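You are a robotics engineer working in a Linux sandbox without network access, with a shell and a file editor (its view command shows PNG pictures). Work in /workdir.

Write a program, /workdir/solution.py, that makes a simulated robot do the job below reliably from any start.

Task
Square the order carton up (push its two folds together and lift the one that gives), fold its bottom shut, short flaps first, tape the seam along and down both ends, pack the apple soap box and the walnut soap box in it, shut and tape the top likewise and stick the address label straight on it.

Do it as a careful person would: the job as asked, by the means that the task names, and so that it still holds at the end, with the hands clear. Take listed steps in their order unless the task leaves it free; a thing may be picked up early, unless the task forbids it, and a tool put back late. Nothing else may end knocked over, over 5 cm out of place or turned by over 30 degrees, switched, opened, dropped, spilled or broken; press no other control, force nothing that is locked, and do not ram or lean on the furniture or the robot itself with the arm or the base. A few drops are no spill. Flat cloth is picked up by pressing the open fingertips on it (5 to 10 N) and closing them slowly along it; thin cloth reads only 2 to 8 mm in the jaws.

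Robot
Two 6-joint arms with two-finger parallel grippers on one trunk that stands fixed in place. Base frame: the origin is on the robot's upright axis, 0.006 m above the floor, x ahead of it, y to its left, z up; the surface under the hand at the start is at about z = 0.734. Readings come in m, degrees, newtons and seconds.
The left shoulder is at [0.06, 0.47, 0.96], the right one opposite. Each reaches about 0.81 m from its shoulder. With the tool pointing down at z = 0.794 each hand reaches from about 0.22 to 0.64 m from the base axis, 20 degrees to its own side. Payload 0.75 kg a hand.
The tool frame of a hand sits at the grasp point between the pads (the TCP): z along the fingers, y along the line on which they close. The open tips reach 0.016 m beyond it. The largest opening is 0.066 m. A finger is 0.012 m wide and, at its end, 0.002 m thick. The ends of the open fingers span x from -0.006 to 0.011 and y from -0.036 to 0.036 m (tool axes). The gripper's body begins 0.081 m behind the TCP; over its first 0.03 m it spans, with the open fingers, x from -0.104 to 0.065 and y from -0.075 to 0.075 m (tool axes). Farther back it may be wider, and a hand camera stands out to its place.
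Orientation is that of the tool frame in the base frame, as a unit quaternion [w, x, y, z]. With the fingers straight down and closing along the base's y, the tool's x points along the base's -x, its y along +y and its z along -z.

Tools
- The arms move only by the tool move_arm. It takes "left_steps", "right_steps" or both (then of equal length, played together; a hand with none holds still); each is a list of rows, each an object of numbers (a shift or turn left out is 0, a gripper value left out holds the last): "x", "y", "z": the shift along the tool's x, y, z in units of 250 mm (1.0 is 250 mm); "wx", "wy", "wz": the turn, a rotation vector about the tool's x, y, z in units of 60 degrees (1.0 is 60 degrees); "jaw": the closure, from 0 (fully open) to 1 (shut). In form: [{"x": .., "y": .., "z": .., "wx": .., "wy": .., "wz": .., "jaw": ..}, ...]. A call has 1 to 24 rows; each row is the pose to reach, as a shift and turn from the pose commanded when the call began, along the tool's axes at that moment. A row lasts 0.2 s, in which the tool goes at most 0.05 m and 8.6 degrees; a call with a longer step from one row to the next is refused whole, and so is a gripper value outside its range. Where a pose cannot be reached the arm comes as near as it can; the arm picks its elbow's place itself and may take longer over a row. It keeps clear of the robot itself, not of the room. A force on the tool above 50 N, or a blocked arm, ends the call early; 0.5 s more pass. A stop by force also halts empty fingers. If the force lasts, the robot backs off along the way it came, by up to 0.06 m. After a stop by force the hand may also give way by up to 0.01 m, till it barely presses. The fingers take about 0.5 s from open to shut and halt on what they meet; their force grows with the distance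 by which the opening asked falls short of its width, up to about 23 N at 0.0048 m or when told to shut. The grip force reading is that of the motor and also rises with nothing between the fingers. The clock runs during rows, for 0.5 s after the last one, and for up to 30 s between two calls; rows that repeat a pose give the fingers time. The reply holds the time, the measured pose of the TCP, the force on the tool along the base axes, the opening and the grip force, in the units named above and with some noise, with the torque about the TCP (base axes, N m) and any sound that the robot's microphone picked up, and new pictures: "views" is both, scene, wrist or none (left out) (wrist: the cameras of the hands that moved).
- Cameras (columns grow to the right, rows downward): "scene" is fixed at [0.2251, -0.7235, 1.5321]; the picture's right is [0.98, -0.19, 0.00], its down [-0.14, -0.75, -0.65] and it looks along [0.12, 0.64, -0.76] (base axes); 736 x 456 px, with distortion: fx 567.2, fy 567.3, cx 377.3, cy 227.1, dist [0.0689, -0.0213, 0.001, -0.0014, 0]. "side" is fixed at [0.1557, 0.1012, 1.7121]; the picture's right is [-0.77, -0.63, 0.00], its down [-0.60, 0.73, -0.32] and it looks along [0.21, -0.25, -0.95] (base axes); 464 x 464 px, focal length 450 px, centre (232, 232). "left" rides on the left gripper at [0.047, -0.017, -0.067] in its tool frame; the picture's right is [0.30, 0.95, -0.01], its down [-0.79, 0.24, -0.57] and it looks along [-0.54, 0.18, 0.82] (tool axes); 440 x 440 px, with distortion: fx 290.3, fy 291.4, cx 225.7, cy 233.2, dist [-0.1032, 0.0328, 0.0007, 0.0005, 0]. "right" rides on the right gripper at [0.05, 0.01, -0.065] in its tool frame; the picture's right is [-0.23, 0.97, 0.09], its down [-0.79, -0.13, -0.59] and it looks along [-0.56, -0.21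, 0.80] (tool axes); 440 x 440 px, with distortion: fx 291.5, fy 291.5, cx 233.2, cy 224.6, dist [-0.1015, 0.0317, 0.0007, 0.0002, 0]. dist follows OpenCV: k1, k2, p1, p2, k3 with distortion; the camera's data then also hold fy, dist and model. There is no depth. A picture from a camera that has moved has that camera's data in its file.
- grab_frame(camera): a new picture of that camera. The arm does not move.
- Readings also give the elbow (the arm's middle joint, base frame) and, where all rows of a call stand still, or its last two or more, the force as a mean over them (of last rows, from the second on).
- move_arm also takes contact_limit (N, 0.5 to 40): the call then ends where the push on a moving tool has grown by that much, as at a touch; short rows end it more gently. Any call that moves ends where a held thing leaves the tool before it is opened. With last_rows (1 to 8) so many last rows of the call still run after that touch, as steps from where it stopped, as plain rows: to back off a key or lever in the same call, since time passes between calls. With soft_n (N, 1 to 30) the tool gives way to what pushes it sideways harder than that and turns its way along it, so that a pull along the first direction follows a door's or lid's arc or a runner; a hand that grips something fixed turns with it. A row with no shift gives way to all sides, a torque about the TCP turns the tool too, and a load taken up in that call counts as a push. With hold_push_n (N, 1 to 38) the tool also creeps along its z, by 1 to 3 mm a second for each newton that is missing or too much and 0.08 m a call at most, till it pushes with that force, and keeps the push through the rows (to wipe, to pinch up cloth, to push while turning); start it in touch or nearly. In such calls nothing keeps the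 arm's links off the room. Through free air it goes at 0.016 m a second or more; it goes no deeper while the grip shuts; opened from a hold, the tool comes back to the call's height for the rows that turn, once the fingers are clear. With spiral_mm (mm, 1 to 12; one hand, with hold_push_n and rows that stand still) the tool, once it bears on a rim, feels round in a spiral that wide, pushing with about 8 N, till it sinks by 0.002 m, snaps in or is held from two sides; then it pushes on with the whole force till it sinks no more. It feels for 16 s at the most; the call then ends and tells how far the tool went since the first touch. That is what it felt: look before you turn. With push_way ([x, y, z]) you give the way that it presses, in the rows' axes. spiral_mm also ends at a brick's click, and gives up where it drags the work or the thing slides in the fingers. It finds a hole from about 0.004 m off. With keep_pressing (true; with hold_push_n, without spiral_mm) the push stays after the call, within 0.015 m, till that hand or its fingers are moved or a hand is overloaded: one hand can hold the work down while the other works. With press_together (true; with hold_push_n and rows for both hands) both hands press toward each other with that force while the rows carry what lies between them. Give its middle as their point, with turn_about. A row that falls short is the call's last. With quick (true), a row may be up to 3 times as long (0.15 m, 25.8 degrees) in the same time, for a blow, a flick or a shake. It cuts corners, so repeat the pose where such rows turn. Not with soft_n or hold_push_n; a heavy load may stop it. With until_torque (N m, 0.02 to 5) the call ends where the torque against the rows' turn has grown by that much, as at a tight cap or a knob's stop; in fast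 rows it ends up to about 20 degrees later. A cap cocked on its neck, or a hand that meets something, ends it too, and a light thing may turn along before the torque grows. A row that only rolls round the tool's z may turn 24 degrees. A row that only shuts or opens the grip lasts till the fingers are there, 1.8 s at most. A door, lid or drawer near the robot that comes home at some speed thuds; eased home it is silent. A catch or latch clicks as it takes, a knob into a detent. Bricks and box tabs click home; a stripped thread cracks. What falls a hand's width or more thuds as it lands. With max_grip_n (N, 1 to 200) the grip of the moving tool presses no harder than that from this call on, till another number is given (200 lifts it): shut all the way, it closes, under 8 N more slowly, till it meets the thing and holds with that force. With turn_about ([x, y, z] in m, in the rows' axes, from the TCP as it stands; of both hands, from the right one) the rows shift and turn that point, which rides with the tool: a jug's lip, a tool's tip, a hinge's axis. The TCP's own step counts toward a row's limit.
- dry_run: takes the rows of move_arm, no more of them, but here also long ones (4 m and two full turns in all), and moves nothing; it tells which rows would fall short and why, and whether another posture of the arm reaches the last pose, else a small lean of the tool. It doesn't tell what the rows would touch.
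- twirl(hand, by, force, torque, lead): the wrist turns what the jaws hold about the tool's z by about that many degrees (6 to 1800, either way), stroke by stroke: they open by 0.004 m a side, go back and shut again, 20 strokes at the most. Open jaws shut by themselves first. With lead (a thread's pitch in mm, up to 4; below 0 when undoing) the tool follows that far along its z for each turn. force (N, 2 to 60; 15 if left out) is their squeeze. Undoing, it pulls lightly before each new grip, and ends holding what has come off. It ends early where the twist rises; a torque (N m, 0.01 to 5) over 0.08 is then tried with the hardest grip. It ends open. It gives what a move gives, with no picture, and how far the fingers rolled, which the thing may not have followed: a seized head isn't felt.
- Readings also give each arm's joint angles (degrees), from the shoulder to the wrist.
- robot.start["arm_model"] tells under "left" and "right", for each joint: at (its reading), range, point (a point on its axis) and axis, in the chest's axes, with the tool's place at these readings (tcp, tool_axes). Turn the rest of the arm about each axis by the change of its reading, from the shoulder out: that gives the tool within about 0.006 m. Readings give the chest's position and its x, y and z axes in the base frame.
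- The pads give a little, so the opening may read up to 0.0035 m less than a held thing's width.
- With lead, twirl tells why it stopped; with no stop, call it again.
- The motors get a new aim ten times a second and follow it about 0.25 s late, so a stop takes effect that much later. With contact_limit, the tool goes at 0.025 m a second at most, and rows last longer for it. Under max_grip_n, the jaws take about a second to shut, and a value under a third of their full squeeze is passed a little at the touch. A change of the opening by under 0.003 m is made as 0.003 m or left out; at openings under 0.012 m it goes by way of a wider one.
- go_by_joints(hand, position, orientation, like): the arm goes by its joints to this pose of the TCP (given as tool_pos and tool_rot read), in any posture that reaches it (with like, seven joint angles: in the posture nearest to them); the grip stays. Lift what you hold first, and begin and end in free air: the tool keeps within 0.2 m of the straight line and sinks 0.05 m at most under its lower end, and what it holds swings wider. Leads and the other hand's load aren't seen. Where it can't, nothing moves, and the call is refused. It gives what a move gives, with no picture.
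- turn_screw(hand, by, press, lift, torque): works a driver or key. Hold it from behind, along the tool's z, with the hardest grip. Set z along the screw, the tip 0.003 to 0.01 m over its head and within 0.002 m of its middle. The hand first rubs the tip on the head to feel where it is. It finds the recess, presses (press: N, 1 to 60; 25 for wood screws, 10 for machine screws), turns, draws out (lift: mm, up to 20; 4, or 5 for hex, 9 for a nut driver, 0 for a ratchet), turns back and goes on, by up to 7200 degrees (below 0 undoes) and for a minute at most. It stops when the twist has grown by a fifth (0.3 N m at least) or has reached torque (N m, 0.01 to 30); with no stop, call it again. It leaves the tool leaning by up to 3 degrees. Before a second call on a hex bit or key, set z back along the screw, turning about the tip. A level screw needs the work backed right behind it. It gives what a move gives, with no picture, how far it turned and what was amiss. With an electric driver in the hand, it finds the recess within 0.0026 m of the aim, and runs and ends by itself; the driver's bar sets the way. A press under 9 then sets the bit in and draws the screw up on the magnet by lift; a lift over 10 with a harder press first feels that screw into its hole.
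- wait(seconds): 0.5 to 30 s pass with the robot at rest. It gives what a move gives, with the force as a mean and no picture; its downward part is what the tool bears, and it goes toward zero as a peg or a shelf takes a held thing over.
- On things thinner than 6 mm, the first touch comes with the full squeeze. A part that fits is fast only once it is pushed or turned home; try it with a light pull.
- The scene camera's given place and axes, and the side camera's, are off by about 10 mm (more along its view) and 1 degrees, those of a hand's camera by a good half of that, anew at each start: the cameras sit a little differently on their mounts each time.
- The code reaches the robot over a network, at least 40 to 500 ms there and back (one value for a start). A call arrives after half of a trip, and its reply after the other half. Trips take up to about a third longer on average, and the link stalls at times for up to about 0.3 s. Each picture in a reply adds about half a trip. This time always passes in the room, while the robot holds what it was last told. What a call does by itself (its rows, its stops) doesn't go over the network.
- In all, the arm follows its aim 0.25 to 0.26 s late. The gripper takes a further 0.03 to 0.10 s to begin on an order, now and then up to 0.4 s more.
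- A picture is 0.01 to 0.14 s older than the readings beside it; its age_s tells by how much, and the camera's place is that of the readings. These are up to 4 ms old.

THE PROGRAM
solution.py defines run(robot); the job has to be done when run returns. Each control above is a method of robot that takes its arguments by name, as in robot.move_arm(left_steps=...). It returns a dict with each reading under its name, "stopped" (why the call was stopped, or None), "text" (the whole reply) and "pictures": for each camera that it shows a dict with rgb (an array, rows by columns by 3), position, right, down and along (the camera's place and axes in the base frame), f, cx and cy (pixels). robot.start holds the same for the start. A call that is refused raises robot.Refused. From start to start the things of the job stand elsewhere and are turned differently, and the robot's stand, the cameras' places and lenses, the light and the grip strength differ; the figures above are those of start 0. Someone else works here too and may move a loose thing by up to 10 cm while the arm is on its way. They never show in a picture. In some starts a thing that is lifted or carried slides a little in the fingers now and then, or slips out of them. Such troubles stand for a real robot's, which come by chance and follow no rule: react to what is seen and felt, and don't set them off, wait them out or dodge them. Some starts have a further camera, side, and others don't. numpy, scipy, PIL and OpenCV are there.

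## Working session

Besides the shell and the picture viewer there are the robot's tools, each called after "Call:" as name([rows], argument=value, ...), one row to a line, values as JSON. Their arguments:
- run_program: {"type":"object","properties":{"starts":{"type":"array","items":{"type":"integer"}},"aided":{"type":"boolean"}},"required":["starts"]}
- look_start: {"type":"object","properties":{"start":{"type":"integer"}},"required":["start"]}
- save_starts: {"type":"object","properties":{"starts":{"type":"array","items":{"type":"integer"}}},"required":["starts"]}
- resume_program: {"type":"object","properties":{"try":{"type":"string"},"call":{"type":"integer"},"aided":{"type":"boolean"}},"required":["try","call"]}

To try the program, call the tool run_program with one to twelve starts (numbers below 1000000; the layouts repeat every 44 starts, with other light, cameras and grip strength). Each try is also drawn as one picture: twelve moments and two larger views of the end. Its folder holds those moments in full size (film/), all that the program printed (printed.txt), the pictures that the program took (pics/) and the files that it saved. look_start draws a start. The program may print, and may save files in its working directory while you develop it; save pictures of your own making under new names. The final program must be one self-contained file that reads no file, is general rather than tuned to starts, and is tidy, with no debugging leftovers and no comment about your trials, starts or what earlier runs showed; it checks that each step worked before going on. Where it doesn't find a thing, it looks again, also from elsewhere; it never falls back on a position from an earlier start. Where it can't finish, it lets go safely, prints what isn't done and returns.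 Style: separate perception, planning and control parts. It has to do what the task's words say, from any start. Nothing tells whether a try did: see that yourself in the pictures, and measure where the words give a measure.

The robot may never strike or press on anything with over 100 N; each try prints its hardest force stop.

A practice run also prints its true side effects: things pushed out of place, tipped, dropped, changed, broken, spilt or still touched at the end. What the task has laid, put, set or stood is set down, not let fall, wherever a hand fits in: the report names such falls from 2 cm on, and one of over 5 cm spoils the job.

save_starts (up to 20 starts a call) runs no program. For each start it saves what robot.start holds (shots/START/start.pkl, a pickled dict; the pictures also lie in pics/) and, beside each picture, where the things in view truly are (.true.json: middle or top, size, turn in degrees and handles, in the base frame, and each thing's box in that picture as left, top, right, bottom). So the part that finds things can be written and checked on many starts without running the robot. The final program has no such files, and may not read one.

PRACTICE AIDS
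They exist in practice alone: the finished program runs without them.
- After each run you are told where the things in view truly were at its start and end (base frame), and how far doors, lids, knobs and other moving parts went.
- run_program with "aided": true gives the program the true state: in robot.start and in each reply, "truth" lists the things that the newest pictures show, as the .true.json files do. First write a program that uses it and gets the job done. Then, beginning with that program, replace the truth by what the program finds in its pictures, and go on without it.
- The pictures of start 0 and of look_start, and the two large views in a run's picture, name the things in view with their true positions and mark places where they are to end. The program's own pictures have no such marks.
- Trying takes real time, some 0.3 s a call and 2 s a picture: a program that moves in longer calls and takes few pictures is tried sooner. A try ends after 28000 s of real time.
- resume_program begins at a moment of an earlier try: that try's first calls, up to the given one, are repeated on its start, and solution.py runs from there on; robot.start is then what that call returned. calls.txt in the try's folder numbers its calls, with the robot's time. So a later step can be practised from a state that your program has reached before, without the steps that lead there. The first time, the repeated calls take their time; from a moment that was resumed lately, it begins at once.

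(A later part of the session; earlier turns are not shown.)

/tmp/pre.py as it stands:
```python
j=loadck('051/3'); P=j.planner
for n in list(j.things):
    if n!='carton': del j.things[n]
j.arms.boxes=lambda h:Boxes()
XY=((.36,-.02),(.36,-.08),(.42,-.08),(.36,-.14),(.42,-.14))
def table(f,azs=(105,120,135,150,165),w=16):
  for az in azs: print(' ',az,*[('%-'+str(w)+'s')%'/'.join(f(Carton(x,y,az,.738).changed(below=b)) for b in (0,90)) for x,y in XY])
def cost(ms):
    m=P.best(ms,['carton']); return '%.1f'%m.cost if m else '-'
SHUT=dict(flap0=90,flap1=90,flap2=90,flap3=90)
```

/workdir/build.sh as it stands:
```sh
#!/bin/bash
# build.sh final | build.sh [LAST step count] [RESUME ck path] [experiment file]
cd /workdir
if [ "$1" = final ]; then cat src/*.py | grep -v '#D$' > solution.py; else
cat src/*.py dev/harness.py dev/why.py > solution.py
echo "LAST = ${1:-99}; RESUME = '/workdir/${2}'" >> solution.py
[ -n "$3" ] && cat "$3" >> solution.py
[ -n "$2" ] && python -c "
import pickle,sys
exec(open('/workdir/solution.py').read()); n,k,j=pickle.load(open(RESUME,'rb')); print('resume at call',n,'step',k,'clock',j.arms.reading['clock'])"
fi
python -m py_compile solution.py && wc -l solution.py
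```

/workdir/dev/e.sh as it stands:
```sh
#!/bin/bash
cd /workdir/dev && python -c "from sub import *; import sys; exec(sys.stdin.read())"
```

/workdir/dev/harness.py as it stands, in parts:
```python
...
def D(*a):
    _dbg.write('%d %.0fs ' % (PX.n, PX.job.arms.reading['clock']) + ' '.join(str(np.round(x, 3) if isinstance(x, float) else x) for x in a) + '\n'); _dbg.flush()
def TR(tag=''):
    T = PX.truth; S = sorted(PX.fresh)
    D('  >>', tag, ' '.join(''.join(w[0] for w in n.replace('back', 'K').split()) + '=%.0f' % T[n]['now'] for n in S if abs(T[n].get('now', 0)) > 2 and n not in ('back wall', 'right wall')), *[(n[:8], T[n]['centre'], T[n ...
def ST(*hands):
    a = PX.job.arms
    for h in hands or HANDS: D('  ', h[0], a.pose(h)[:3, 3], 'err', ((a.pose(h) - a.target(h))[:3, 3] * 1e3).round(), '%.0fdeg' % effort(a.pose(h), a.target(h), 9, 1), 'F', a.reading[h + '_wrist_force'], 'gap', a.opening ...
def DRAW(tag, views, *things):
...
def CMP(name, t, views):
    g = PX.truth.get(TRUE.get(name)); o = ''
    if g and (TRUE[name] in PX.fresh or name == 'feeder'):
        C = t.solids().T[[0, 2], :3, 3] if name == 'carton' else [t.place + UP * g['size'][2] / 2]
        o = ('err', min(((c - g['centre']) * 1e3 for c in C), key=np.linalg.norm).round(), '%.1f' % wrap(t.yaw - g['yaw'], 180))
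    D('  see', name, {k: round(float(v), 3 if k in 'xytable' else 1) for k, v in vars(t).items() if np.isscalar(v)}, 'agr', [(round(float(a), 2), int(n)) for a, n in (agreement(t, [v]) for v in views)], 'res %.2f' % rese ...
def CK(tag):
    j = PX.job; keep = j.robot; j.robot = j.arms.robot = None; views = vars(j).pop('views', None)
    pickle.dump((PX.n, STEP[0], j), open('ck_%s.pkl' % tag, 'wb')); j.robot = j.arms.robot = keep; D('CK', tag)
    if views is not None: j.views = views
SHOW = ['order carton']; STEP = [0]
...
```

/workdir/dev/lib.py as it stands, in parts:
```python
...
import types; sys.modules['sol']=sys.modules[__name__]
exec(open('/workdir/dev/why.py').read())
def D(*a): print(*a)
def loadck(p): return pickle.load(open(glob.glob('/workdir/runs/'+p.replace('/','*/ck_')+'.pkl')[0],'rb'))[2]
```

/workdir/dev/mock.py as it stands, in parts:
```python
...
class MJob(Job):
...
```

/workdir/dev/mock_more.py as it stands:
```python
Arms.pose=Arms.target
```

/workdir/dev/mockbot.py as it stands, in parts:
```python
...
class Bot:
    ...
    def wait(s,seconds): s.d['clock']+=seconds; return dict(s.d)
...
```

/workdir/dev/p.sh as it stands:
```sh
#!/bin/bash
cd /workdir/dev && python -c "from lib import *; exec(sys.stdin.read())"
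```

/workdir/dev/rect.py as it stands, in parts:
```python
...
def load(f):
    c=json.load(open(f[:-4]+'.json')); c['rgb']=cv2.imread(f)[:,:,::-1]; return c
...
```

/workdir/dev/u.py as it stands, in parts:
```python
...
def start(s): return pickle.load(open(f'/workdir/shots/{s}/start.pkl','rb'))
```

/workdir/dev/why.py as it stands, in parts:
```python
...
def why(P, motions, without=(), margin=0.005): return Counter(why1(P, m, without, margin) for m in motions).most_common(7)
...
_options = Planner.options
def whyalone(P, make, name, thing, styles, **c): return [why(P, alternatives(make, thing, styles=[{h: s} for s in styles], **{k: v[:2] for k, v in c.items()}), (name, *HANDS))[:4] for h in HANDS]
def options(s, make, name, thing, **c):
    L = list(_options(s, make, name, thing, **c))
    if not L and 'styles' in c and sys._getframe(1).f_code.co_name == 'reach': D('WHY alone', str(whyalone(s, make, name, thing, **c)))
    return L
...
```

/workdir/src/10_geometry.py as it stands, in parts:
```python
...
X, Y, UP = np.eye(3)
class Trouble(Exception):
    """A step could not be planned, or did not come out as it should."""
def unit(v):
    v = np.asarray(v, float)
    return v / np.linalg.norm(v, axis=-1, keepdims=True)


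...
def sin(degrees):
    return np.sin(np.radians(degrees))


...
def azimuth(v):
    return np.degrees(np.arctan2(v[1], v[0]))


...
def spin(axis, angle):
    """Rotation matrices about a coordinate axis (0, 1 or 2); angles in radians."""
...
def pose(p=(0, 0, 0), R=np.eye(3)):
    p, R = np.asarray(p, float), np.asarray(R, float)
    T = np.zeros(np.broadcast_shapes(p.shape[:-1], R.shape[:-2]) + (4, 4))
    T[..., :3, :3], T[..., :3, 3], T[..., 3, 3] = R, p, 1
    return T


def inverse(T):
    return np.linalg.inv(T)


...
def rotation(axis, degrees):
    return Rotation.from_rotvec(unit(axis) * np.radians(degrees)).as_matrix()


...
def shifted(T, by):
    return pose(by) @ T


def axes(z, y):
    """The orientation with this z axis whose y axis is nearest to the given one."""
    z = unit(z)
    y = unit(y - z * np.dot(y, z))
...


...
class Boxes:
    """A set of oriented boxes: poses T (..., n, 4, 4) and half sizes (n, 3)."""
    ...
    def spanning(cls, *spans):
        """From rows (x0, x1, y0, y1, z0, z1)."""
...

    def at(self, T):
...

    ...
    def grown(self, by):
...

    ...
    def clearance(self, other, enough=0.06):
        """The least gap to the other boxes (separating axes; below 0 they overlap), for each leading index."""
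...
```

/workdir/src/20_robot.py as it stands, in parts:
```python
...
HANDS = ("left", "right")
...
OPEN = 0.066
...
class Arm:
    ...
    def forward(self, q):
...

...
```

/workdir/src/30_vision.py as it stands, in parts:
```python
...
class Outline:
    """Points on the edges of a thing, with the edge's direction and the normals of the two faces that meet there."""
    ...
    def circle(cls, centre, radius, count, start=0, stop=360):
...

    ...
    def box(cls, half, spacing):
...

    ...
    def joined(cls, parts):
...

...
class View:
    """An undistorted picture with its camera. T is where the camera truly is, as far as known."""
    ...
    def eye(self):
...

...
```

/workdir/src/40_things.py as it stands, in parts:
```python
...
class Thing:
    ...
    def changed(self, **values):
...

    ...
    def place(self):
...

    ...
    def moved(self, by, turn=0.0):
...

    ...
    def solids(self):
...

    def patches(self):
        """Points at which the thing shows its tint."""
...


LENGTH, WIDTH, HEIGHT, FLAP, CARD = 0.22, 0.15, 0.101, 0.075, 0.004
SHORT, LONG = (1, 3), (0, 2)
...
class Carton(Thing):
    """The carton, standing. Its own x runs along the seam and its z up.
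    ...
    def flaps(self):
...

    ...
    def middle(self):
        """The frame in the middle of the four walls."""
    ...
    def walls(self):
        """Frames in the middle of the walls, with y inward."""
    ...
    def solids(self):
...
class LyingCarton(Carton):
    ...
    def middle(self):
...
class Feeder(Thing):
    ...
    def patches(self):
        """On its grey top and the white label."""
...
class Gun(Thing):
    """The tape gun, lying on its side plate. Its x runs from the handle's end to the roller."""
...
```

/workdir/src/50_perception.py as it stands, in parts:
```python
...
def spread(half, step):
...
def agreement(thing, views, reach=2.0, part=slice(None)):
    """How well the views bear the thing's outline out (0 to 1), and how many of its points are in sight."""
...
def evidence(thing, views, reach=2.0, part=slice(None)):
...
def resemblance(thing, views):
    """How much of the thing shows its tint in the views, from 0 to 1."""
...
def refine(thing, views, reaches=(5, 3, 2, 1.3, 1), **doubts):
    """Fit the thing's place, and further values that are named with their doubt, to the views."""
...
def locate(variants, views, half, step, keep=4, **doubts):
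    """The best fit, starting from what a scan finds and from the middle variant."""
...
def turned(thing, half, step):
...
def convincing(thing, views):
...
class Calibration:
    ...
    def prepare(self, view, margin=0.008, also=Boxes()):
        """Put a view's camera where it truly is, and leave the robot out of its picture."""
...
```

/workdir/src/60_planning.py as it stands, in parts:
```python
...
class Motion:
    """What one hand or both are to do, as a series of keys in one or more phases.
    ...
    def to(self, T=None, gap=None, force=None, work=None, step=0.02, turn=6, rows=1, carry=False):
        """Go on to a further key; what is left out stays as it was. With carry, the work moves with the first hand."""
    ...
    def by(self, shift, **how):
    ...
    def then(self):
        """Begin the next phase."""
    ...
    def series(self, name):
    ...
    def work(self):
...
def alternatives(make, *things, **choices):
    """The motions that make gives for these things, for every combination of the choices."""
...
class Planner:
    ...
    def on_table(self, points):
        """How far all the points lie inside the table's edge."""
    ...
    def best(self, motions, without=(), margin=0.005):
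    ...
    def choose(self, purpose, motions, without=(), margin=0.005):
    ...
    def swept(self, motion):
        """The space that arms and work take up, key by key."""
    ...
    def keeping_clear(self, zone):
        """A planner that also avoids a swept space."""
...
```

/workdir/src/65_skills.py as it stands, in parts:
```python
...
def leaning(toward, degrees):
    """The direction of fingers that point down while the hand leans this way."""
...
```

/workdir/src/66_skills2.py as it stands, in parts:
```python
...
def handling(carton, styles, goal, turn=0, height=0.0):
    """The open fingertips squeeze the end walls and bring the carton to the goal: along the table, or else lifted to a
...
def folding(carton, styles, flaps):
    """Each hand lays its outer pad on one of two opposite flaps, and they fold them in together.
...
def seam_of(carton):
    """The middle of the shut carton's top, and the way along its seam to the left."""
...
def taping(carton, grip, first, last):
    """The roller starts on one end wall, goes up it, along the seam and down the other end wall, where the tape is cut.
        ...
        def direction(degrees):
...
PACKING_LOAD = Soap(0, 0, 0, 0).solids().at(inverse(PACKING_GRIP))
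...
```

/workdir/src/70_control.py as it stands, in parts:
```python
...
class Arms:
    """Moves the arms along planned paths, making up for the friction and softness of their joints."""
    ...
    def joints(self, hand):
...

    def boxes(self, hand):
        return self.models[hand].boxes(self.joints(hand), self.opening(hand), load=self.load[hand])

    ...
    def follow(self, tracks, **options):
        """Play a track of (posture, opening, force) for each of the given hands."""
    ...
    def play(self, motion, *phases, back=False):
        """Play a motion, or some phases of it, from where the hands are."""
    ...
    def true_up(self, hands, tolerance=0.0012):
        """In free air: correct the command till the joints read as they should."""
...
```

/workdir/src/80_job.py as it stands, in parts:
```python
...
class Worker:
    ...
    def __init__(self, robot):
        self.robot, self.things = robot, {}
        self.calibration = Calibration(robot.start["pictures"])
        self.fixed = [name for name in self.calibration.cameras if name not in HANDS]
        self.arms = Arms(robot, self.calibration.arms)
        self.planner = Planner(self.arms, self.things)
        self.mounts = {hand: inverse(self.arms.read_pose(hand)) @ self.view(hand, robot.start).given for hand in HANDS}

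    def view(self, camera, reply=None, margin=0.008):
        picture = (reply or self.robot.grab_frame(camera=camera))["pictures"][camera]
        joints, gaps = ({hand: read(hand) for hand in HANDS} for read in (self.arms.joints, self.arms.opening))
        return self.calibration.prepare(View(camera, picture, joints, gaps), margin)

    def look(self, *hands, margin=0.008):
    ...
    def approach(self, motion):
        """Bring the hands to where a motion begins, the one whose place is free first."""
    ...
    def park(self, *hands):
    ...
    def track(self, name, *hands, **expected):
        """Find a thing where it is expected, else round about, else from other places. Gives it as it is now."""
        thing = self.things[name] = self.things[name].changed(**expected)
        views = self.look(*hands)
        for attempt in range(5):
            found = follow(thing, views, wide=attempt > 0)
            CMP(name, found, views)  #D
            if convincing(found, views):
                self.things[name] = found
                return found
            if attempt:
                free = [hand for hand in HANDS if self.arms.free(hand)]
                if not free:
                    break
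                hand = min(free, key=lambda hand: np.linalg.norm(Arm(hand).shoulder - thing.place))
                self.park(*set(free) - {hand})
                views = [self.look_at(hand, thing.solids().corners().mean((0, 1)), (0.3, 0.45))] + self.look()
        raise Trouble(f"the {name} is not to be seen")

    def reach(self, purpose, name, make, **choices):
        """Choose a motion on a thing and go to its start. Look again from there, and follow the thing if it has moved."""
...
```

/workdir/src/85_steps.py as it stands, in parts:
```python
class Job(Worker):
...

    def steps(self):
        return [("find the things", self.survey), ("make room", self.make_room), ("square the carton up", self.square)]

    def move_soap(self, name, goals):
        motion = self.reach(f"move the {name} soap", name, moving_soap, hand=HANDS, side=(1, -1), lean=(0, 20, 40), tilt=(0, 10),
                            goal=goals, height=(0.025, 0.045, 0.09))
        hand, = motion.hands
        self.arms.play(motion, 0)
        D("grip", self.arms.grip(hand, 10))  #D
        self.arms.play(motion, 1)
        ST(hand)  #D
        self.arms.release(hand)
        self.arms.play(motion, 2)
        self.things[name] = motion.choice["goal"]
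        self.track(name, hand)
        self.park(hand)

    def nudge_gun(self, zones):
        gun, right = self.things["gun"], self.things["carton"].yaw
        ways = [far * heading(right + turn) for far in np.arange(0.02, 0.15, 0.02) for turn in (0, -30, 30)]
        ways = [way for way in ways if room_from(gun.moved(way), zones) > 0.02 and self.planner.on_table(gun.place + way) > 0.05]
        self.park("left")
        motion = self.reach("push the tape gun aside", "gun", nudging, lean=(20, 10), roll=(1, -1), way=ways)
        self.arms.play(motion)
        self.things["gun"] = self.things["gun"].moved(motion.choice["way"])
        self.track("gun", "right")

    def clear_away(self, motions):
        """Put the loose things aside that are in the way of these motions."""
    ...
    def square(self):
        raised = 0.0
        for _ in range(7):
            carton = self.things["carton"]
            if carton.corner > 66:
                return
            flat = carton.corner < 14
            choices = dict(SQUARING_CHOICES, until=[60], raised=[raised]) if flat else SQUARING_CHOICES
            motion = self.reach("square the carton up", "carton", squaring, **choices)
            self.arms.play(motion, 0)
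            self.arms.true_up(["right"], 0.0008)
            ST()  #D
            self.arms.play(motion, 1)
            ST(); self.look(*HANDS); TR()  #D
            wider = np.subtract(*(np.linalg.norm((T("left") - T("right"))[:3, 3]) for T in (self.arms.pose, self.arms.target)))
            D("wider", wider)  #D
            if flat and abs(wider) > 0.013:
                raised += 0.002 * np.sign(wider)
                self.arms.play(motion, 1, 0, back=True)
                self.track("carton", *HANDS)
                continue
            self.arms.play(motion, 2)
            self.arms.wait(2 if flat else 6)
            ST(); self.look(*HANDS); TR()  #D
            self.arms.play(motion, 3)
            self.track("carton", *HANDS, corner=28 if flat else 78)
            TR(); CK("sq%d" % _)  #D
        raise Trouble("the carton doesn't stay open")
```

View /workdir/pics/m.png

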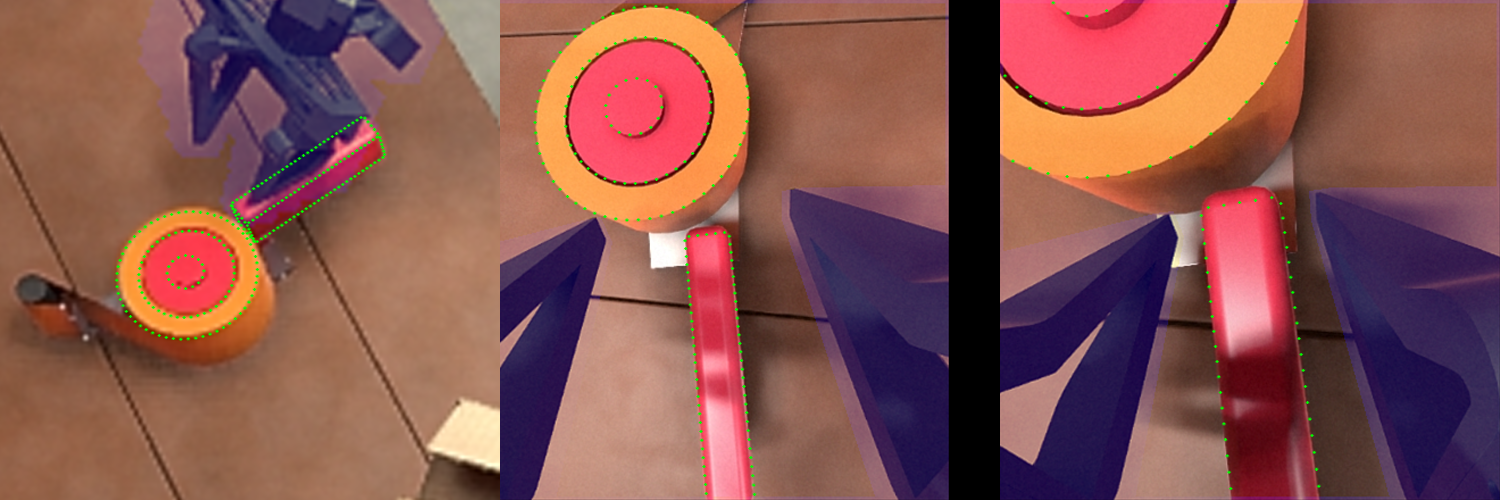

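```bash
cd /workdir; dev/e.sh <<'EOF'
cut(40,'    roll, roller = np.array','    def patches(self):\n        """On the red handle','''    roll, roller = np.array([(0.0393, 0.0104, 0.029), (0.141, -0.049, 0.029)])
    handle = Boxes.spanning((-0.152, -0.022, -0.0285, -0.0061, 0.015, 0.041))
    local_solids = (Boxes(pose(roll - 0.003 * UP, spin(2, np.radians([0, 60, 120]))), np.array([(0.047, 0.027, 0.025)] * 3))
                    + handle + Boxes.spanning((0.11, 0.152, -0.06, -0.022, 0, 0.053)))
    local_outline = Outline.joined([Outline.circle(roll + 0.0235 * UP, 0.0543, 50), Outline.circle(roll + 0.0245 * UP, 0.0371, 36),
                                    Outline.circle(roll + 0.028 * UP, 0.0138, 10), Outline.circle(roller + 0.027 * UP, 0.0125, 10),
                                    Outline.box(handle.half[0], 0.006).at(handle.T[0])])

''')
sub(40,'Outline.circle((0.038, 0.0075, 0.055), 0.022, 8)]).at(self.T).points\n','''Outline.circle(self.roll + 0.025 * UP, 0.022, 8)]).at(self.T).points


class HeldGun(Gun):
    """The tape gun in the hand. The tool holds its handle at x, y above the side plate, leaning back by yaw."""

    def __init__(self, yaw, tool=np.eye(4)):
        self.x, self.y, self.yaw, self.tool = -0.038, 0.029, yaw, tool

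    @property
    def grip(self):
        return pose((self.x, -0.0173, self.y), axes(leaning(-X, self.yaw), -Y))

    @property
    def T(self):
        return self.tool @ inverse(self.grip)
''')
sub(40,'''    corner, below, flap0, flap1, flap2, flap3 = 90.0, 0.0, 0.0, 0.0, 0.0, 0.0
''','''    corner, below, flap0, flap1, flap2, flap3, taped = 90.0, 0.0, 0.0, 0.0, 0.0, 0.0, False

    def folded(self, flaps=SHORT + LONG, angle=90.0):
        return self.changed(**{f"flap{k}": angle for k in flaps})
''')
sub(50,'''    corners = np.clip(thing.corner + spread(36 if wide else 12, 6), 2, 135)
    variants = [variant.changed(corner=corner) for variant in turned(thing, *turns) for corner in corners]
    return locate(variants, views, (half, half), step, 3, corner=5, **{f"flap{k}": 4 for k in range(4)})
''','''    corners = np.clip(thing.corner + spread(0 if thing.taped or thing.below else 36 if wide else 12, 6), 2, 135)
    variants = [variant.changed(corner=corner) for variant in turned(thing, *turns) for corner in corners]
    return locate(variants, views, (half, half), step, 3, corner=5, **{f"flap{k}": 4 for k in range(4) if not thing.taped})


def with_flaps_found(carton, flaps, views):
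    """The carton with these flaps at the angles that the views show, whatever was expected."""
    for k in flaps:
        carton = max((carton.folded([k], angle) for angle in np.arange(-10.0, 125, 2.5)),
                     key=lambda other: evidence(other, views) - 0.1 * abs(other.flaps - carton.flaps).sum())
    return carton
''')
sub(66,'work=carton.changed(**{f"flap{k}": angle for k in flaps}).solids())','work=carton.folded(flaps, angle).solids())')
cut(66,'LIFTING_STYLES =','def folding(','''LIFTING = dict(make=handling, styles=list(product((0, 40, 140, 180, 220, 320), (-9, 9), (-9, 9))), height=(0.15, 0.21))
PUSHING = dict(make=handling, styles=[(slant, way * first, way * last) for slant, way in product((0, 30, 150, 180, 210, 330), (1, -1))
                                      for first, last in product((12, 28, 44), repeat=2)])


''')
sub(66,'at the end. Phases: squeeze;','at the end; tilted by more than some 15 degrees, fingertips still push, but don\'t grip.\n    Phases: squeeze;')
cut(66,'FOLDING_STYLES =','def seam_of','''FOLDING = {SHORT: dict(make=folding, flaps=[SHORT], styles=list(product((1, -1), (20, 28), (0, -8, 8), [0]))),
           LONG: dict(make=folding, flaps=[LONG], styles=list(product((1, -1), (15, 30, 42), (0, 15, 30), (0.025, 0.045))))}


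''')
sub(66,'0.034 if aside else OPEN, carton.solids(), cost','0.034 if aside else OPEN, carton.folded().solids(), cost')
cut(66,'def gun_grip','def taping','''HOLDING_ASTRIDE = dict(make=holding, along=[0.065], aside=[0], lean=(25, 37), swing=[0], roll=(1, -1))
HOLDING_ASIDE = dict(make=holding, along=(0, 0.03, 0.06), aside=[0.06], lean=(30, 40), swing=(70, 90, 110), roll=(1, -1))


def taking_gun(gun, held):
    """Phases: down to the handle; up."""
    grasp = gun.T @ held.grip
    motion = Motion("right", shifted(grasp, 0.07 * UP), OPEN, gun.solids()[:3], cost=0.1 * abs(held.yaw - 42))
    return motion.to(grasp, gap=0.05, step=0.012).then().by(0.1 * UP, gap=0, step=0.008, carry=True)


def laying_gun(gun, held):
    """Phases: down onto the table; up without it."""
    grasp = gun.T @ held.grip
    motion = Motion("right", shifted(grasp, 0.07 * UP), 0, cost=gun.cost + 0.1 * abs(held.yaw - 42))
    motion.load["right"] = Gun.local_solids.grown(-0.008).at(inverse(held.grip))
    return motion.to(shifted(grasp, 0.015 * UP), step=0.012).to(grasp, step=0.004).then().by(0.07 * UP, gap=0.05, step=0.012)


''')
sub(66,'def taping(carton, grip, first, last):','def taping(carton, held, first=90, last=28):')
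sub(66,'    (top, ahead), end = seam_of(carton), LENGTH / 2 + CARD\n','    (top, ahead), end, grip, solids = seam_of(carton), LENGTH / 2 + CARD, held.grip, carton.folded().solids()\n')
sub(66,'- press * direction(facing), work=carton.solids())','- press * direction(facing), work=solids)')
sub(66,'PACKING_CHOICES = dict(side=(1, -1), tilt=(6, 14), entry=(0, 15, 30))\n','''PACKING = dict(make=packing, side=(1, -1), tilt=(6, 14), entry=(0, 15, 30))


def flipped(carton):
    return Carton(carton.x, carton.y, carton.yaw, carton.table).changed(below=90.0, corner=180 - carton.corner)


def flipping_in_place(carton, **how):
    return handling(carton, goal=flipped(carton), **how)


class Station:
    """A place for the carton at which certain motions can be done. It lies round about x, y and the seam's azimuth."""

    def __init__(self, x, y, azimuth, *skills):
        self.usual, self.skills = np.array([x, y, azimuth]), skills

    def cost(self, planner, carton, skills=None):
        total = 0.0
        for skill in skills or self.skills:
            motion = planner.best(planner.options("carton", carton, **skill), ("carton", *HANDS))
            if not motion:
                return np.inf
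            total += motion.cost
        return total

    def find(self, planner, carton, after, way):
        """The best place to which the carton can be brought this way; after is its shape from then on."""
        offsets = np.array(list(product(spread(0.1, 0.025), spread(0.075, 0.025), spread(16, 8))))
        goals = [after.changed(x=x, y=y, yaw=yaw + 180 * (sin(carton.yaw) < 0 and after is carton)) for x, y, yaw in self.usual + offsets]
        furniture, costs, found = planner.furniture(["carton"]), np.linalg.norm(offsets / (0.06, 0.04, 14), axis=1), []
        for k, goal in enumerate(goals):
            room, inside = goal.solids().clearance(furniture, 0.05), planner.on_table(goal.walls()[:, :3, 3])
            aside = np.cross(unit(seam_of(goal)[1] + seam_of(carton)[1]), goal.place - carton.place) @ UP * (after is carton)
            costs[k] += np.inf if room < 0.012 or inside < -0.025 else 30 * (0.05 - room) + 60 * max(0.025 - inside, 0) + 30 * abs(aside)
        for k in np.argsort(costs)[:45]:
            if len(found) < 3 and costs[k] < np.inf:
                cost = self.cost(planner, goals[k])
                cost += cost < np.inf and self.cost(planner, carton, [dict(way, goal=[goals[k]])])
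                D("  station", goals[k].place[:2], goals[k].yaw, costs[k], cost)  #D
                found += [(costs[k] + 0.5 * cost, k)] * int(cost < np.inf)
        if not found:
            raise Trouble("no place to work on the carton")
        return goals[min(found)[1]]


FOLDING_STATION = Station(0.39, -0.05, 112, FOLDING[SHORT])
TAPING_STATION = Station(0.425, -0.1, 138, dict(make=taping, held=[HeldGun(42)]), HOLDING_ASTRIDE, HOLDING_ASIDE, FOLDING[LONG])
FLIPPING_STATION = Station(0.39, -0.055, 100, dict(LIFTING, make=flipping_in_place, turn=(180, -180)))
PACKING_STATION = Station(0.37, -0.02, 108, *(dict(PACKING, hand=["left"], slot=[slot]) for slot in (-1, 1)))
''')
sub(60,'def options(self, make, name, thing, **choices):','def options(self, name, thing, make, **choices):')
sub(80,'self.planner.options(make, name, before, **choices)','self.planner.options(name, before, make, **choices)')
EOF
python - <<'EOF'
s=open('/workdir/dev/why.py').read()
s=s.replace("def options(s, make, name, thing, **c):\n    L = list(_options(s, make, name, thing, **c))","def options(s, name, thing, make, **c):\n    L = list(_options(s, name, thing, make, **c))")
open('/workdir/dev/why.py','w').write(s)
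EOF
cat dev/mock.py; sed -n 1,30p src/10_geometry.py; grep -n "def clearance" -A32 src/10_geometry.py
```

```text
from mockbot import *
from multiprocessing import Pool
import traceback,lib
LL=pickle.load(open('/workdir/dev/layouts.pkl','rb'))
class MJob(Job):
    def look(s,*h,**k): return []
    def view(s,c,*a,**k): return Job.view(s,c,*a,**k) if a else None
    def track(s,name,*h,**e): s.things[name]=s.things[name].changed(**e); return s.things[name]
    def survey(s):
        for n in SEARCHES: s.things[n]=SEARCHES[n][0].changed(**dict(zip(('x','y','yaw','table'),LL[s.s][n])))
        s.planner.table_edge=pose((min(t.solids().corners()[...,0].min() for t in s.things.values())-.01,0,0)); s.park(*HANDS)
exec(open('/workdir/dev/mock_more.py').read())
def one(a):
    s,first,last=a; L=[]; t0=time.time(); lib.D=lambda *x:L.append(' '.join(str(list(y.values()) if isinstance(y,dict) else np.round(y,2) if isinstance(y,(float,list,np.ndarray)) else y) for y in x))
    if first:
        try: j=pickle.load(open(f'/tmp/mock_{s}_{first}.pkl','rb'))
        except FileNotFoundError: return f'{s} no state'
    else: j=MJob(Bot(s)); j.s=s
    try:
        for k,(w,step) in list(enumerate(j.steps()))[first:last]:
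            import os
            if os.path.exists(f'/tmp/mock_{s}_{k+1}.pkl'): os.remove(f'/tmp/mock_{s}_{k+1}.pkl')
            step(); pickle.dump(j,open(f'/tmp/mock_{s}_{k+1}.pkl','wb'))
    except Trouble as e: L.append('TROUBLE '+str(e))
    except Exception: L.append(traceback.format_exc())
    if os.environ.get('G'): L=[l for l in L if re.search(os.environ['G']+'|TROUBLE|Trace',l)]
    return f'{s:2d} {j.robot.d["clock"]:.0f}s cpu{time.time()-t0:.0f} '+' | '.join(L).replace("'","").replace('np.float64','')
if __name__=='__main__':
    import os; first,last=map(int,sys.argv[1:3])
    for r in Pool(2).imap(one,[(s,first,last) for s in (list(map(int,sys.argv[3:])) or range(40))]): print(r)
import copy
import re
from itertools import product
from types import SimpleNamespace

import cv2
import numpy as np
from scipy import ndimage
from scipy.optimize import least_squares
from scipy.sparse.csgraph import shortest_path
from scipy.spatial.transform import Rotation

# ======================================================================================
# Geometry
# ======================================================================================

X, Y, UP = np.eye(3)


class Trouble(Exception):
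    """A step could not be planned, or did not come out as it should."""


def unit(v):
    v = np.asarray(v, float)
    return v / np.linalg.norm(v, axis=-1, keepdims=True)


def level(v):
    return unit(np.asarray(v, float) * [1, 1, 0])
158:    def clearance(self, other, enough=0.06):
159-        """The least gap to the other boxes (separating axes; below 0 they overlap), for each leading index."""
160-        lead = np.broadcast_shapes(self.T.shape[:-3], other.T.shape[:-3])
161-        least = np.full(int(np.prod(lead)), enough)
162-        if not len(self.half) or not len(other.half):
163-            return least.reshape(lead)
164-        A, B = (np.broadcast_to(b.T, lead + b.T.shape[-3:]).reshape((-1,) + b.T.shape[-3:]) for b in (self, other))
165-        offset = (A[:, None, :, :3, 3] - B[:, :, None, :3, 3]) @ B[:, :, :3, :3]
166-        rough = np.linalg.norm(np.maximum(abs(offset) - other.half[:, None], 0), axis=-1) - np.linalg.norm(self.half, axis=1)
167-        k, j, i = np.nonzero(rough < enough)
168-        t, a, b = offset[k, j, i], other.half[j], self.half[i]
169-        R = np.swapaxes(B[k, j, :3, :3], 1, 2) @ A[k, i, :3, :3]
170-        S, n1, n2 = abs(R), [1, 2, 0], [2, 0, 1]
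171-        faces_a = abs(t) - a - (S * b[:, None]).sum(2)
172-        faces_b = abs((t[:, :, None] * R).sum(1)) - b - (S * a[:, :, None]).sum(1)
173-        edges = (abs(t[:, n2, None] * R[:, n1] - t[:, n1, None] * R[:, n2]) - a[:, n1, None] * S[:, n2] - a[:, n2, None] * S[:, n1]
174-                 - b[:, None, n1] * S[:, :, n2] - b[:, None, n2] * S[:, :, n1] - 1e-5) / np.sqrt(np.maximum(1 - R * R, 1e-10))
175-        np.minimum.at(least, k, np.hstack([faces_a, faces_b, edges.reshape(-1, 9)]).max(1))
176-        return least.reshape(lead)
```

```bash
cd /workdir; dev/e.sh <<'EOF'
sub(66,"after.changed(x=x, y=y, yaw=yaw + 180 * (sin(carton.yaw) < 0 and after is carton))","after.changed(x=x, y=y, yaw=yaw)")
sub(80,'''        return self.calibration.prepare(View(camera, picture, joints, gaps), margin)
''','''        loads = sum((self.arms.load[hand].at(self.arms.pose(hand)) for hand in HANDS if hand != camera), Boxes())
        return self.calibration.prepare(View(camera, picture, joints, gaps), margin, loads.grown(margin))
''')
sub(80,"                self.things[name] = found\n                return found","                self.things[name], self.views = found, views\n                return found")
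sub(80,"self.robot, self.things = robot, {}","self.robot, self.things, self.views = robot, {}, []")
sub(70,'''    def boxes(self, hand):
        return self.models''','''    def spread(self):
        """How much farther apart the hands are than they are meant to be."""
        return np.subtract(*(np.linalg.norm((T("left") - T("right"))[:3, 3]) for T in (self.pose, self.target)))

    def boxes(self, hand):
        return self.models''')
sub(85,'''            wider = np.subtract(*(np.linalg.norm((T("left") - T("right"))[:3, 3]) for T in (self.arms.pose, self.arms.target)))
''','''            wider = self.arms.spread()
''')
cut(85,'    def steps(self):','    def move_soap','''    nudged = np.zeros(3)  # how far the tape gun has been pushed aside
    gun_home = None

    def steps(self):
        return [("find the things", self.survey),
                ("make room", self.make_room),
                ("square the carton up", self.square),
                ("stand it bottom up", self.stand_up),
                ("fold the bottom's short flaps", partial(self.fold, SHORT)),
                ("shut and tape the bottom", self.shut),
                ("turn the carton over", self.turn_over),
                ("pack the apple soap box", partial(self.pack, "apple", -1)),
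                ("pack the walnut soap box", partial(self.pack, "walnut", 1)),
                ("fold the top's short flaps", partial(self.fold, SHORT)),
                ("shut and tape the top", self.shut)]

''')
sub(85,'''        self.track("gun", "right")

    def clear''','''        self.nudged = self.nudged + self.track("gun", "right").place - motion.thing.place

    def clear''')
sub(85,'''        self.things["gun"] = self.things["gun"].moved(motion.choice["way"])
        self.nudged = self.nudged + self.track("gun", "right").place - motion.thing.place
''','''        gun = self.things["gun"]
        self.things["gun"] = gun.moved(motion.choice["way"])
        self.nudged = self.nudged + self.track("gun", "right").place - gun.place
''')
sub(10,"from itertools","from functools import partial\nfrom itertools")
EOF
cat >> src/85_steps.py <<'EOF'

    def move_carton(self, station, after, way):
        goal = station.find(self.planner, self.things["carton"], after, way)
        motion = self.reach("move the carton", "carton", goal=[goal], **way)
        for phase in range(4):
            self.arms.play(motion, phase)
            D("  spread", self.arms.spread())  #D
            if self.arms.spread() < -0.02:
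                raise Trouble("the carton is not between the hands")
        self.arms.play(motion, 4)
        self.things["carton"] = goal
        self.track("carton", *HANDS)

    def bring(self, station):
        for _ in range(4):
            carton = self.things["carton"]
            if station.cost(self.planner, carton) < np.inf:
                return
            self.move_carton(station, carton, PUSHING)
        raise Trouble("the carton doesn't get to where it is needed")

    def stand_up(self):
        carton = self.things["carton"]
        if isinstance(carton, LyingCarton):
            self.move_carton(FOLDING_STATION, Carton(0, 0, 0, carton.table), dict(LIFTING, turn=[90]))

    def turn_over(self):
        if not self.things["carton"].below:
            self.bring(FLIPPING_STATION)
            self.move_carton(PACKING_STATION, flipped(self.things["carton"]), dict(LIFTING, turn=(180, -180)))

    def fold(self, flaps):
        station, rest, enough = (FOLDING_STATION, 90, 81) if flaps == SHORT else (TAPING_STATION, 54, 42)
        for _ in range(4):
            if self.things["carton"].flaps[list(flaps)].min() > enough:
                return
            self.bring(station)
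            motion = self.reach("fold the flaps", "carton", **FOLDING[flaps])
            self.arms.play(motion, 0)
            self.arms.true_up(HANDS)
            self.arms.play(motion, 1)
            self.arms.wait(4)
            ST(); self.look(); TR()  #D
            self.arms.play(motion, 2)
            self.things["carton"] = self.things["carton"].folded(flaps, rest)
            self.things["carton"] = with_flaps_found(self.track("carton", *HANDS), flaps, self.views)
            D("flaps", self.things["carton"].flaps); TR()  #D
        raise Trouble("the flaps don't stay folded")

    def take_gun(self):
        motion = self.reach("take the tape gun", "gun", taking_gun, held=[HeldGun(lean) for lean in (42, 35, 28, 20)])
        self.arms.play(motion, 0)
        self.arms.true_up(["right"])
        if not 0.016 < self.arms.grip("right") < 0.028:
            raise Trouble("the tape gun's handle is not between the fingers")
        self.gun_home = self.things.pop("gun")
        self.arms.carry("right", Gun.local_solids.at(inverse(motion.choice["held"].grip)), 3.5)
        self.arms.play(motion, 1)
        return self.gun_in_hand(motion.choice["held"])

    def gun_in_hand(self, held):
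        """See how the tape gun sits between the fingers now."""
        views, tool = [self.view("right")], self.arms.models["right"].forward(self.arms.joints("right"))
        held = max((refine(other, views, (16, 10, 6, 4, 2, 1.3)) for other in turned(held.changed(tool=tool), 24, 8)),
                   key=lambda other: evidence(other, views))
        D("held", held.x, held.y, held.yaw, agreement(held, views), resemblance(held, views)); DRAW("held", views, held)  #D
        if not convincing(held, views):
            raise Trouble("the tape gun doesn't sit right in the hand")
        self.arms.load["right"] = Gun.local_solids.at(inverse(held.grip))
        return held

    def put_gun_back(self):
        homes = [self.gun_home.moved(-part * self.nudged).changed(cost=-5 * part) for part in (1, 0.5, 0)]
        motion = self.planner.choose("put the tape gun back", alternatives(laying_gun, gun=homes, held=[HeldGun(lean) for lean in (42, 35, 28, 20)]))
        self.approach(motion)
        self.arms.true_up(["right"])
        self.arms.play(motion, 0)
        self.arms.release("right", 0.05)
        self.arms.play(motion, 1)
        self.things["gun"] = motion.choice["gun"]
        self.nudged = self.nudged + self.track("gun", "right").place - self.gun_home.place

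    def tape(self, held):
        """With the gun at the far end, the left hand shuts the flaps; it makes way when the tape holds them."""
        self.approach(self.planner.choose("tape the seam", [taping(self.things["carton"], held)], ["carton"]))
        astride = self.reach("hold the flaps down", "carton", **HOLDING_ASTRIDE)
        self.arms.play(astride, 0)
        self.things["carton"] = self.things["carton"].folded()
        carton = self.track("carton", "left")
        stroke = self.planner.choose("tape the seam", [taping(carton, self.gun_in_hand(held))], ["carton", "left"], margin=0)
        beside = self.planner.keeping_clear(self.planner.swept(stroke, work=False))
        aside = beside.choose("hold the carton", alternatives(carton=[carton], **HOLDING_ASIDE), ["carton", "right"], margin=0)
        self.arms.start(stroke)
        self.arms.play(stroke, 0, 1)
        self.look("left"); TR()  #D
        self.arms.play(astride, 1)
        self.approach(aside)
        self.arms.true_up(["left"])
        self.arms.play(aside, 0)
        self.arms.play(stroke, 2, 3, 4)
        self.arms.play(aside, 1)

    def shut(self):
        self.fold(LONG)
        self.bring(TAPING_STATION)
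        self.park("left")
        CK("long%d" % STEP[0])  #D
        self.tape(self.take_gun())
        self.park("left")
        self.put_gun_back()
        self.park("right")
        self.track("carton", taped=True)

    def pack(self, name, slot):
        self.bring(PACKING_STATION)
        self.park("right")
        motion = self.reach(f"take the {name} soap box", name, taking_soap, hand=["left"], end=(0, 180))
        self.arms.play(motion, 0)
        self.arms.true_up(["left"])
        if not 0.046 < self.arms.grip("left", 12) < 0.059:
            raise Trouble(f"the {name} soap box is not between the fingers")
        self.arms.carry("left", PACKING_LOAD, 1.0)
        soap = self.things.pop(name)
        self.arms.play(motion, 1)
        self.look("left")  #D
        motion = self.reach("reach into the carton", "carton", without=[], hand=["left"], slot=[slot], **PACKING)
        self.arms.play(motion, 0)
        ST("left"); self.look("left"); TR()  #D
        there = PACKING_LOAD.at(self.arms.pose("left")).T[0]
        self.arms.release("left")
        self.arms.play(motion, 1)
        views = self.look("left")  #D
        soap = soap.changed(x=there[0, 3], y=there[1, 3], yaw=azimuth(there[:3, 0]), table=soap.table + 2 * CARD)  #D
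        CMP(name, follow(soap, views[-1:], False), views)  #D
EOF
dev/e.sh <<'EOF'
sub(80,'def reach(self, purpose, name, make, **choices):','def reach(self, purpose, name, make, without=None, **choices):')
sub(80,'make, **choices), [name])','make, **choices), [name] if without is None else without)')
sub(80,'''                self.arms.play(Motion(motion.hands, motion.keys[0].T, motion.keys[0].gap))
                self.arms.true_up(motion.hands)
''','''                self.arms.start(motion)
''')
sub(80,"self.track(name, *motion.hands))","self.track(name, *filter(self.arms.free, motion.hands)))")
sub(70,'''    def grip(self''','''    def start(self, motion):
        """From close by, come exactly to where a motion begins."""
        self.play(Motion(motion.hands, motion.keys[0].T, motion.keys[0].gap))
        self.true_up(motion.hands)

    def grip(self''')
sub(70,'''    def release(self''','''    def carry(self, hand, load, weight):
        self.load[hand], self.weight[hand] = load, weight

    def release(self''')
cut(60,'    def swept(','    def keeping_clear','''    def swept(self, motion, work=True):
        """The space that arms and work take up, key by key."""
        arms = zip(motion.hands, motion.q, motion.series("gap").T)
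        return sum((self.arms.models[hand].boxes(q, gap, load=motion.load.get(hand, Boxes())) for hand, q, gap in arms),
                   motion.work() if work else Boxes())

''')
EOF
cat > /tmp/x.py <<'EOF'
SHOW += ['apple soap box', 'walnut soap box']
def experiment(job):
    for k in (7, 8, 9, 10):
        STEP[0] = k; D('=====', k); job.steps()[k][1](); STEP[0] = k + 1; CK(str(k + 1))
EOF
./build.sh 0 runs/060_start3/ck_flipped.pkl /tmp/x.py; cat dev/mock_more.py dev/mockbot.py
```

```text
resume at call 480 step 3 clock 610.8
2227 solution.py
Arms.pose=Arms.target
from lib import *
import lib
class Bot:
    class Refused(Exception): pass
    def __init__(s,n):
        s.d=dict(start(n),text='',stopped=None); s.start=dict(s.d); s.n=0; s.grip={h:0 for h in HANDS}
        s.q={h:np.radians(np.delete(s.d[h+'_joint angles'],2)) for h in HANDS}; s.aim={h:Arm(h).forward(s.q[h]) for h in HANDS}
    def put(s,h,T):
        A=Arm(h); q=min((A.backward(T,f) for f in(0,1)),key=lambda q:abs(q-s.q[h]).sum())
        assert np.isfinite(q).all() and (q>LIMITS[:,0]).all() and (q<LIMITS[:,1]).all(),(h,np.degrees(q))
        s.q[h]=q=np.clip(s.q[h],q+A.lag(q,np.ones(6)),q+A.lag(q,-np.ones(6))); T=A.forward(q)
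        s.d.update({h+'_tool_pos':list(T[:3,3]),h+'_tool_rot':np.roll(Rotation.from_matrix(T[:3,:3]).as_quat(),1),h+'_joint angles':list(np.insert(np.degrees(q),2,0))})
    def move_arm(s,**k):
        s.n+=1
        for h in HANDS:
            T0=s.aim[h]
            for r in k.get(h+'_steps',[]):
                T=T0@untwist(np.array([r[a] for a in ROW_NAMES])*ROW_UNITS); assert effort(s.aim[h],T,.05,8.6)<=1; s.aim[h]=T; s.put(h,T); n=len(k[h+'_steps']); s.d[h+'_finger_gap']=max(OPEN*(1-r['jaw']),s.grip[h])
        s.d['clock']+=.2*n+.7
        return dict(s.d)
    def go_by_joints(s,hand,position,orientation,like): s.aim[hand]=pose(position,Rotation.from_quat(np.roll(orientation,-1)).as_matrix()); s.d['clock']+=.8; return dict(s.d)
    def grab_frame(s,camera): return dict(s.d)
    def wait(s,seconds): s.d['clock']+=seconds; return dict(s.d)
for f in('D','TR','ST','CK','CMP','DRAW'): setattr(lib,f,lambda *a,**k:None)
if __name__=='__main__':
    for s in map(int,sys.argv[1:]):
        b=Bot(s); j=Job(b); t0=time.time(); j.calibration.rough=lambda c,v:c; j.calibration.improve=lambda t,*a:t
        j.calibrate(); print(s,b.d['clock'],time.time()-t0); j.survey(); print(s,b.d['clock'],time.time()-t0)
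```

```bash
cd /workdir; cat > dev/mock_more.py <<'EOF'
Arms.pose=Arms.target
def _grip(s,hand,force=200):
    s.follow({hand: [(s.goal[hand], 0.0, s.force[hand])] * 6}); return .022 if force==200 and hand=='right' else .053 if force<20 else .001
Arms.grip=_grip
lib.with_flaps_found=lambda c,f,v:c
lib.follow=lambda t,v,wide:t
MJob.gun_in_hand=lambda s,held:held
MJob.views=[]
EOF
cat > dev/mockck.py <<'EOF'
from mock import *
j=loadck(sys.argv[1]); j.__class__=MJob; b=Bot(3); b.d=dict(b.d,**j.arms.reading); b.q={h:j.arms.joints(h) for h in HANDS}; b.aim=dict(j.arms.aim); j.robot=j.arms.robot=b
t0=time.time()
lib.D=lambda *x:print('%.0fs cpu%.0f'%(b.d['clock'],time.time()-t0),*[np.round(y,3) if isinstance(y,float) else y for y in x]) if 'spread' not in str(x[0]) else 0
for w,step in j.steps()[int(sys.argv[2]):int(sys.argv[3])]: print('==',w); step()
EOF
cd dev; python mockck.py 060/flipped 7 11 2>&1 | tail -50
```

```text
723s cpu14   station [ 0.425 -0.075] 146.0 1.172 inf
723s cpu15   station [ 0.45 -0.1 ] 146.0 1.18 inf
723s cpu16   station [ 0.4   -0.075] 146.0 1.218 inf
723s cpu16   station [ 0.4 -0.1] 122.0 1.415 inf
723s cpu16   station [ 0.425 -0.125] 146.0 1.425 inf
723s cpu16   station [ 0.45 -0.15] 138.0 1.429 inf
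723s cpu17   station [ 0.4 -0.1] 146.0 1.433 inf
723s cpu18   station [ 0.45 -0.1 ] 154.0 1.453 inf
723s cpu19   station [ 0.425 -0.075] 154.0 1.465 inf
723s cpu19   station [ 0.425 -0.125] 122.0 1.467 inf
723s cpu19   station [ 0.425 -0.1  ] 154.0 1.472 inf
723s cpu19   station [ 0.4   -0.075] 122.0 1.486 inf
723s cpu19   station [ 0.425 -0.075] 130.0 1.49 inf
723s cpu19   station [ 0.45  -0.125] 130.0 1.516 inf
723s cpu20   station [ 0.4  -0.05] 138.0 1.582 inf
723s cpu21   station [ 0.4  -0.05] 146.0 1.613 inf
723s cpu22   station [ 0.45  -0.125] 154.0 1.623 inf
723s cpu22   station [ 0.425 -0.1  ] 122.0 1.624 inf
723s cpu22   station [ 0.45 -0.1 ] 130.0 1.643 inf
723s cpu22   station [ 0.45 -0.15] 130.0 1.645 inf
723s cpu23   station [ 0.4   -0.125] 130.0 1.684 inf
723s cpu24   station [ 0.4   -0.125] 138.0 1.712 inf
723s cpu25   station [ 0.4   -0.075] 154.0 1.771 inf
723s cpu25   station [ 0.475 -0.15 ] 146.0 1.776 inf
723s cpu25   station [ 0.4  -0.05] 130.0 1.787 inf
723s cpu26   station [ 0.475 -0.125] 146.0 1.808 inf
723s cpu26   station [ 0.425 -0.15 ] 130.0 1.822 inf
723s cpu27   station [ 0.4  -0.05] 154.0 1.833 inf
723s cpu27   station [ 0.425 -0.15 ] 122.0 1.847 inf
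723s cpu27   station [ 0.375 -0.075] 130.0 1.857 inf
723s cpu28   station [ 0.475 -0.125] 154.0 1.857 inf
723s cpu29   station [ 0.45  -0.075] 138.0 1.865 inf
Traceback (most recent call last):
  File "/workdir/dev/mockck.py", line 5, in <module>
    for w,step in j.steps()[int(sys.argv[2]):int(sys.argv[3])]: print('==',w); step()
                                                                               ~~~~^^
  File "/workdir/src/85_steps.py", line 201, in shut
    self.fold(LONG)
    ~~~~~~~~~^^^^^^
  File "/workdir/src/85_steps.py", line 134, in fold
    self.bring(station)
    ~~~~~~~~~~^^^^^^^^^
  File "/workdir/src/85_steps.py", line 116, in bring
    self.move_carton(station, carton, PUSHING)
    ~~~~~~~~~~~~~~~~^^^^^^^^^^^^^^^^^^^^^^^^^^
  File "/workdir/src/85_steps.py", line 100, in move_carton
    goal = station.find(self.planner, self.things["carton"], after, way)
  File "/workdir/src/66_skills2.py", line 228, in find
    raise Trouble("no place to work on the carton")
lib.Trouble: no place to work on the carton
```

```bash
cd /workdir; dev/p.sh <<'EOF'
exec(open('/tmp/pre.py').read())
c0=Carton(.37,-.02,108,.738).changed(below=90).folded(SHORT)
for x,y,az in ((.425,-.1,138),(.4,-.1,130),(.45,-.125,130),(.45,-.15,122)):
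    g=c0.changed(x=x,y=y,yaw=az)
    print(x,y,az,[round(TAPING_STATION.cost(P,g,[s]),1) for s in TAPING_STATION.skills])
    print('   ',why(P,[taping(g,HeldGun(42))],('carton',*HANDS)))
    print('   ',whyalone(P,handling,'carton',c0,PUSHING['styles'],goal=[g]))
EOF
```

```text
0.425 -0.1 138 [np.float64(0.8), np.float64(0.3), np.float64(0.4), np.float64(2.0)]
    [('ok', 1)]
    [[('l j3 p2', 23), ('l j1 p2', 14), ('l j1 p0', 14), ('l wrist-stand p4', 12)], [('r reach p2', 90), ('r reach p4', 6), ('r j1 p4', 6), ('r finger-work p2', 2)]]
0.4 -0.1 130 [np.float64(1.0), np.float64(0.3), np.float64(0.4), np.float64(2.0)]
    [('ok', 1)]
    [[('l j1 p2', 24), ('l wrist-stand p4', 15), ('l j3 p2', 13), ('l rail-stand p4', 12)], [('r reach p2', 42), ('r j1 p4', 30), ('r finger-work p2', 13), ('r reach p4', 12)]]
0.45 -0.125 130 [np.float64(0.8), np.float64(0.4), inf, np.float64(2.1)]
    [('ok', 1)]
    [[('l j1 p2', 20), ('l j3 p2', 16), ('l j1 p0', 9), ('l fore-stand p4', 9)], [('r reach p2', 72), ('r reach p4', 18), ('r j1 p4', 12), ('r finger-work p2', 2)]]
0.45 -0.15 122 [np.float64(0.9), np.float64(0.4), inf, inf]
    [('ok', 1)]
    [[('l j1 p2', 20), ('l j1 p0', 12), ('l rail-stand p0', 12), ('l j1 p3', 10)], [('r reach p2', 42), ('r j1 p4', 30), ('r reach p4', 12), ('r finger-work p2', 12)]]
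```

```bash
cd /workdir; dev/e.sh <<'EOF'
sub(66,"product((12, 28, 44), repeat=2)","product((12, 35, 58), repeat=2)")
cut(66,"    raised = sum(","    for hand, (slant","""    wanted = (0.1 + goal.table - np.array([middle[2], place[2]])).clip(0, (0.018, 0.012) if turn else (0.027, 0))
    raised = wanted @ [UP, UP @ rotation(axis, turn)]  # off the middle of the wall, where the hand would be too near the table
""")
sub(66,"raised * bool(turn))","raised)")
EOF
dev/p.sh <<'EOF'
exec(open('/tmp/pre.py').read())
def f(x,y,az,b):
    g=Carton(x,y,az,.738).changed(below=b).folded(SHORT); c0=g.changed(yaw=110,x=x-.02,y=y+.03)
    o=''
    for s,l in zip(TAPING_STATION.skills,'thsf'): o+=l if TAPING_STATION.cost(P,g,[s])==np.inf else ''
    if not o:
        for h in HANDS: o+=h[0].upper() if not P.best(alternatives(handling,c0,styles=[{h:s} for s in PUSHING['styles']],goal=[g]),('carton',*HANDS)) else ''
    return o or '.'
for az in (122,130,138,146):
  for y in (-.05,-.08,-.11,-.14):
    print(az,'%5.2f'%y,*['%-7s'%'/'.join(f(x,y,az,b) for b in (0,90)) for x in (.36,.39,.42,.45)])
EOF
```

```text
122 -0.05 t/t     t/t     t/t     ts/t   
122 -0.08 t/t     t/t     ts/t    ts/ts  
122 -0.11 t/t     ts/t    ts/ts   tsf/ts 
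122 -0.14 s/.     s/s     sf/s    sf/sf  
130 -0.05 t/t     t/t     t/t     t/t    
130 -0.08 t/t     t/t     t/t     ts/t   
130 -0.11 ./.     ./.     ./.     s/s    
130 -0.14 ./.     ./.     s/s     sf/s   
138 -0.05 ./L     ./.     ./.     ./.    
138 -0.08 ./L     ./.     ./.     ./.    
138 -0.11 ./L     ./.     ./.     ./.    
138 -0.14 ./L     ./.     ./.     s/.    
146 -0.05 ./L     ./R     R/R     R/R    
146 -0.08 ./L     ./.     R/R     R/R    
146 -0.11 ./L     ./.     R/R     R/R    
146 -0.14 ./L     ./.     R/R     R/R    
```

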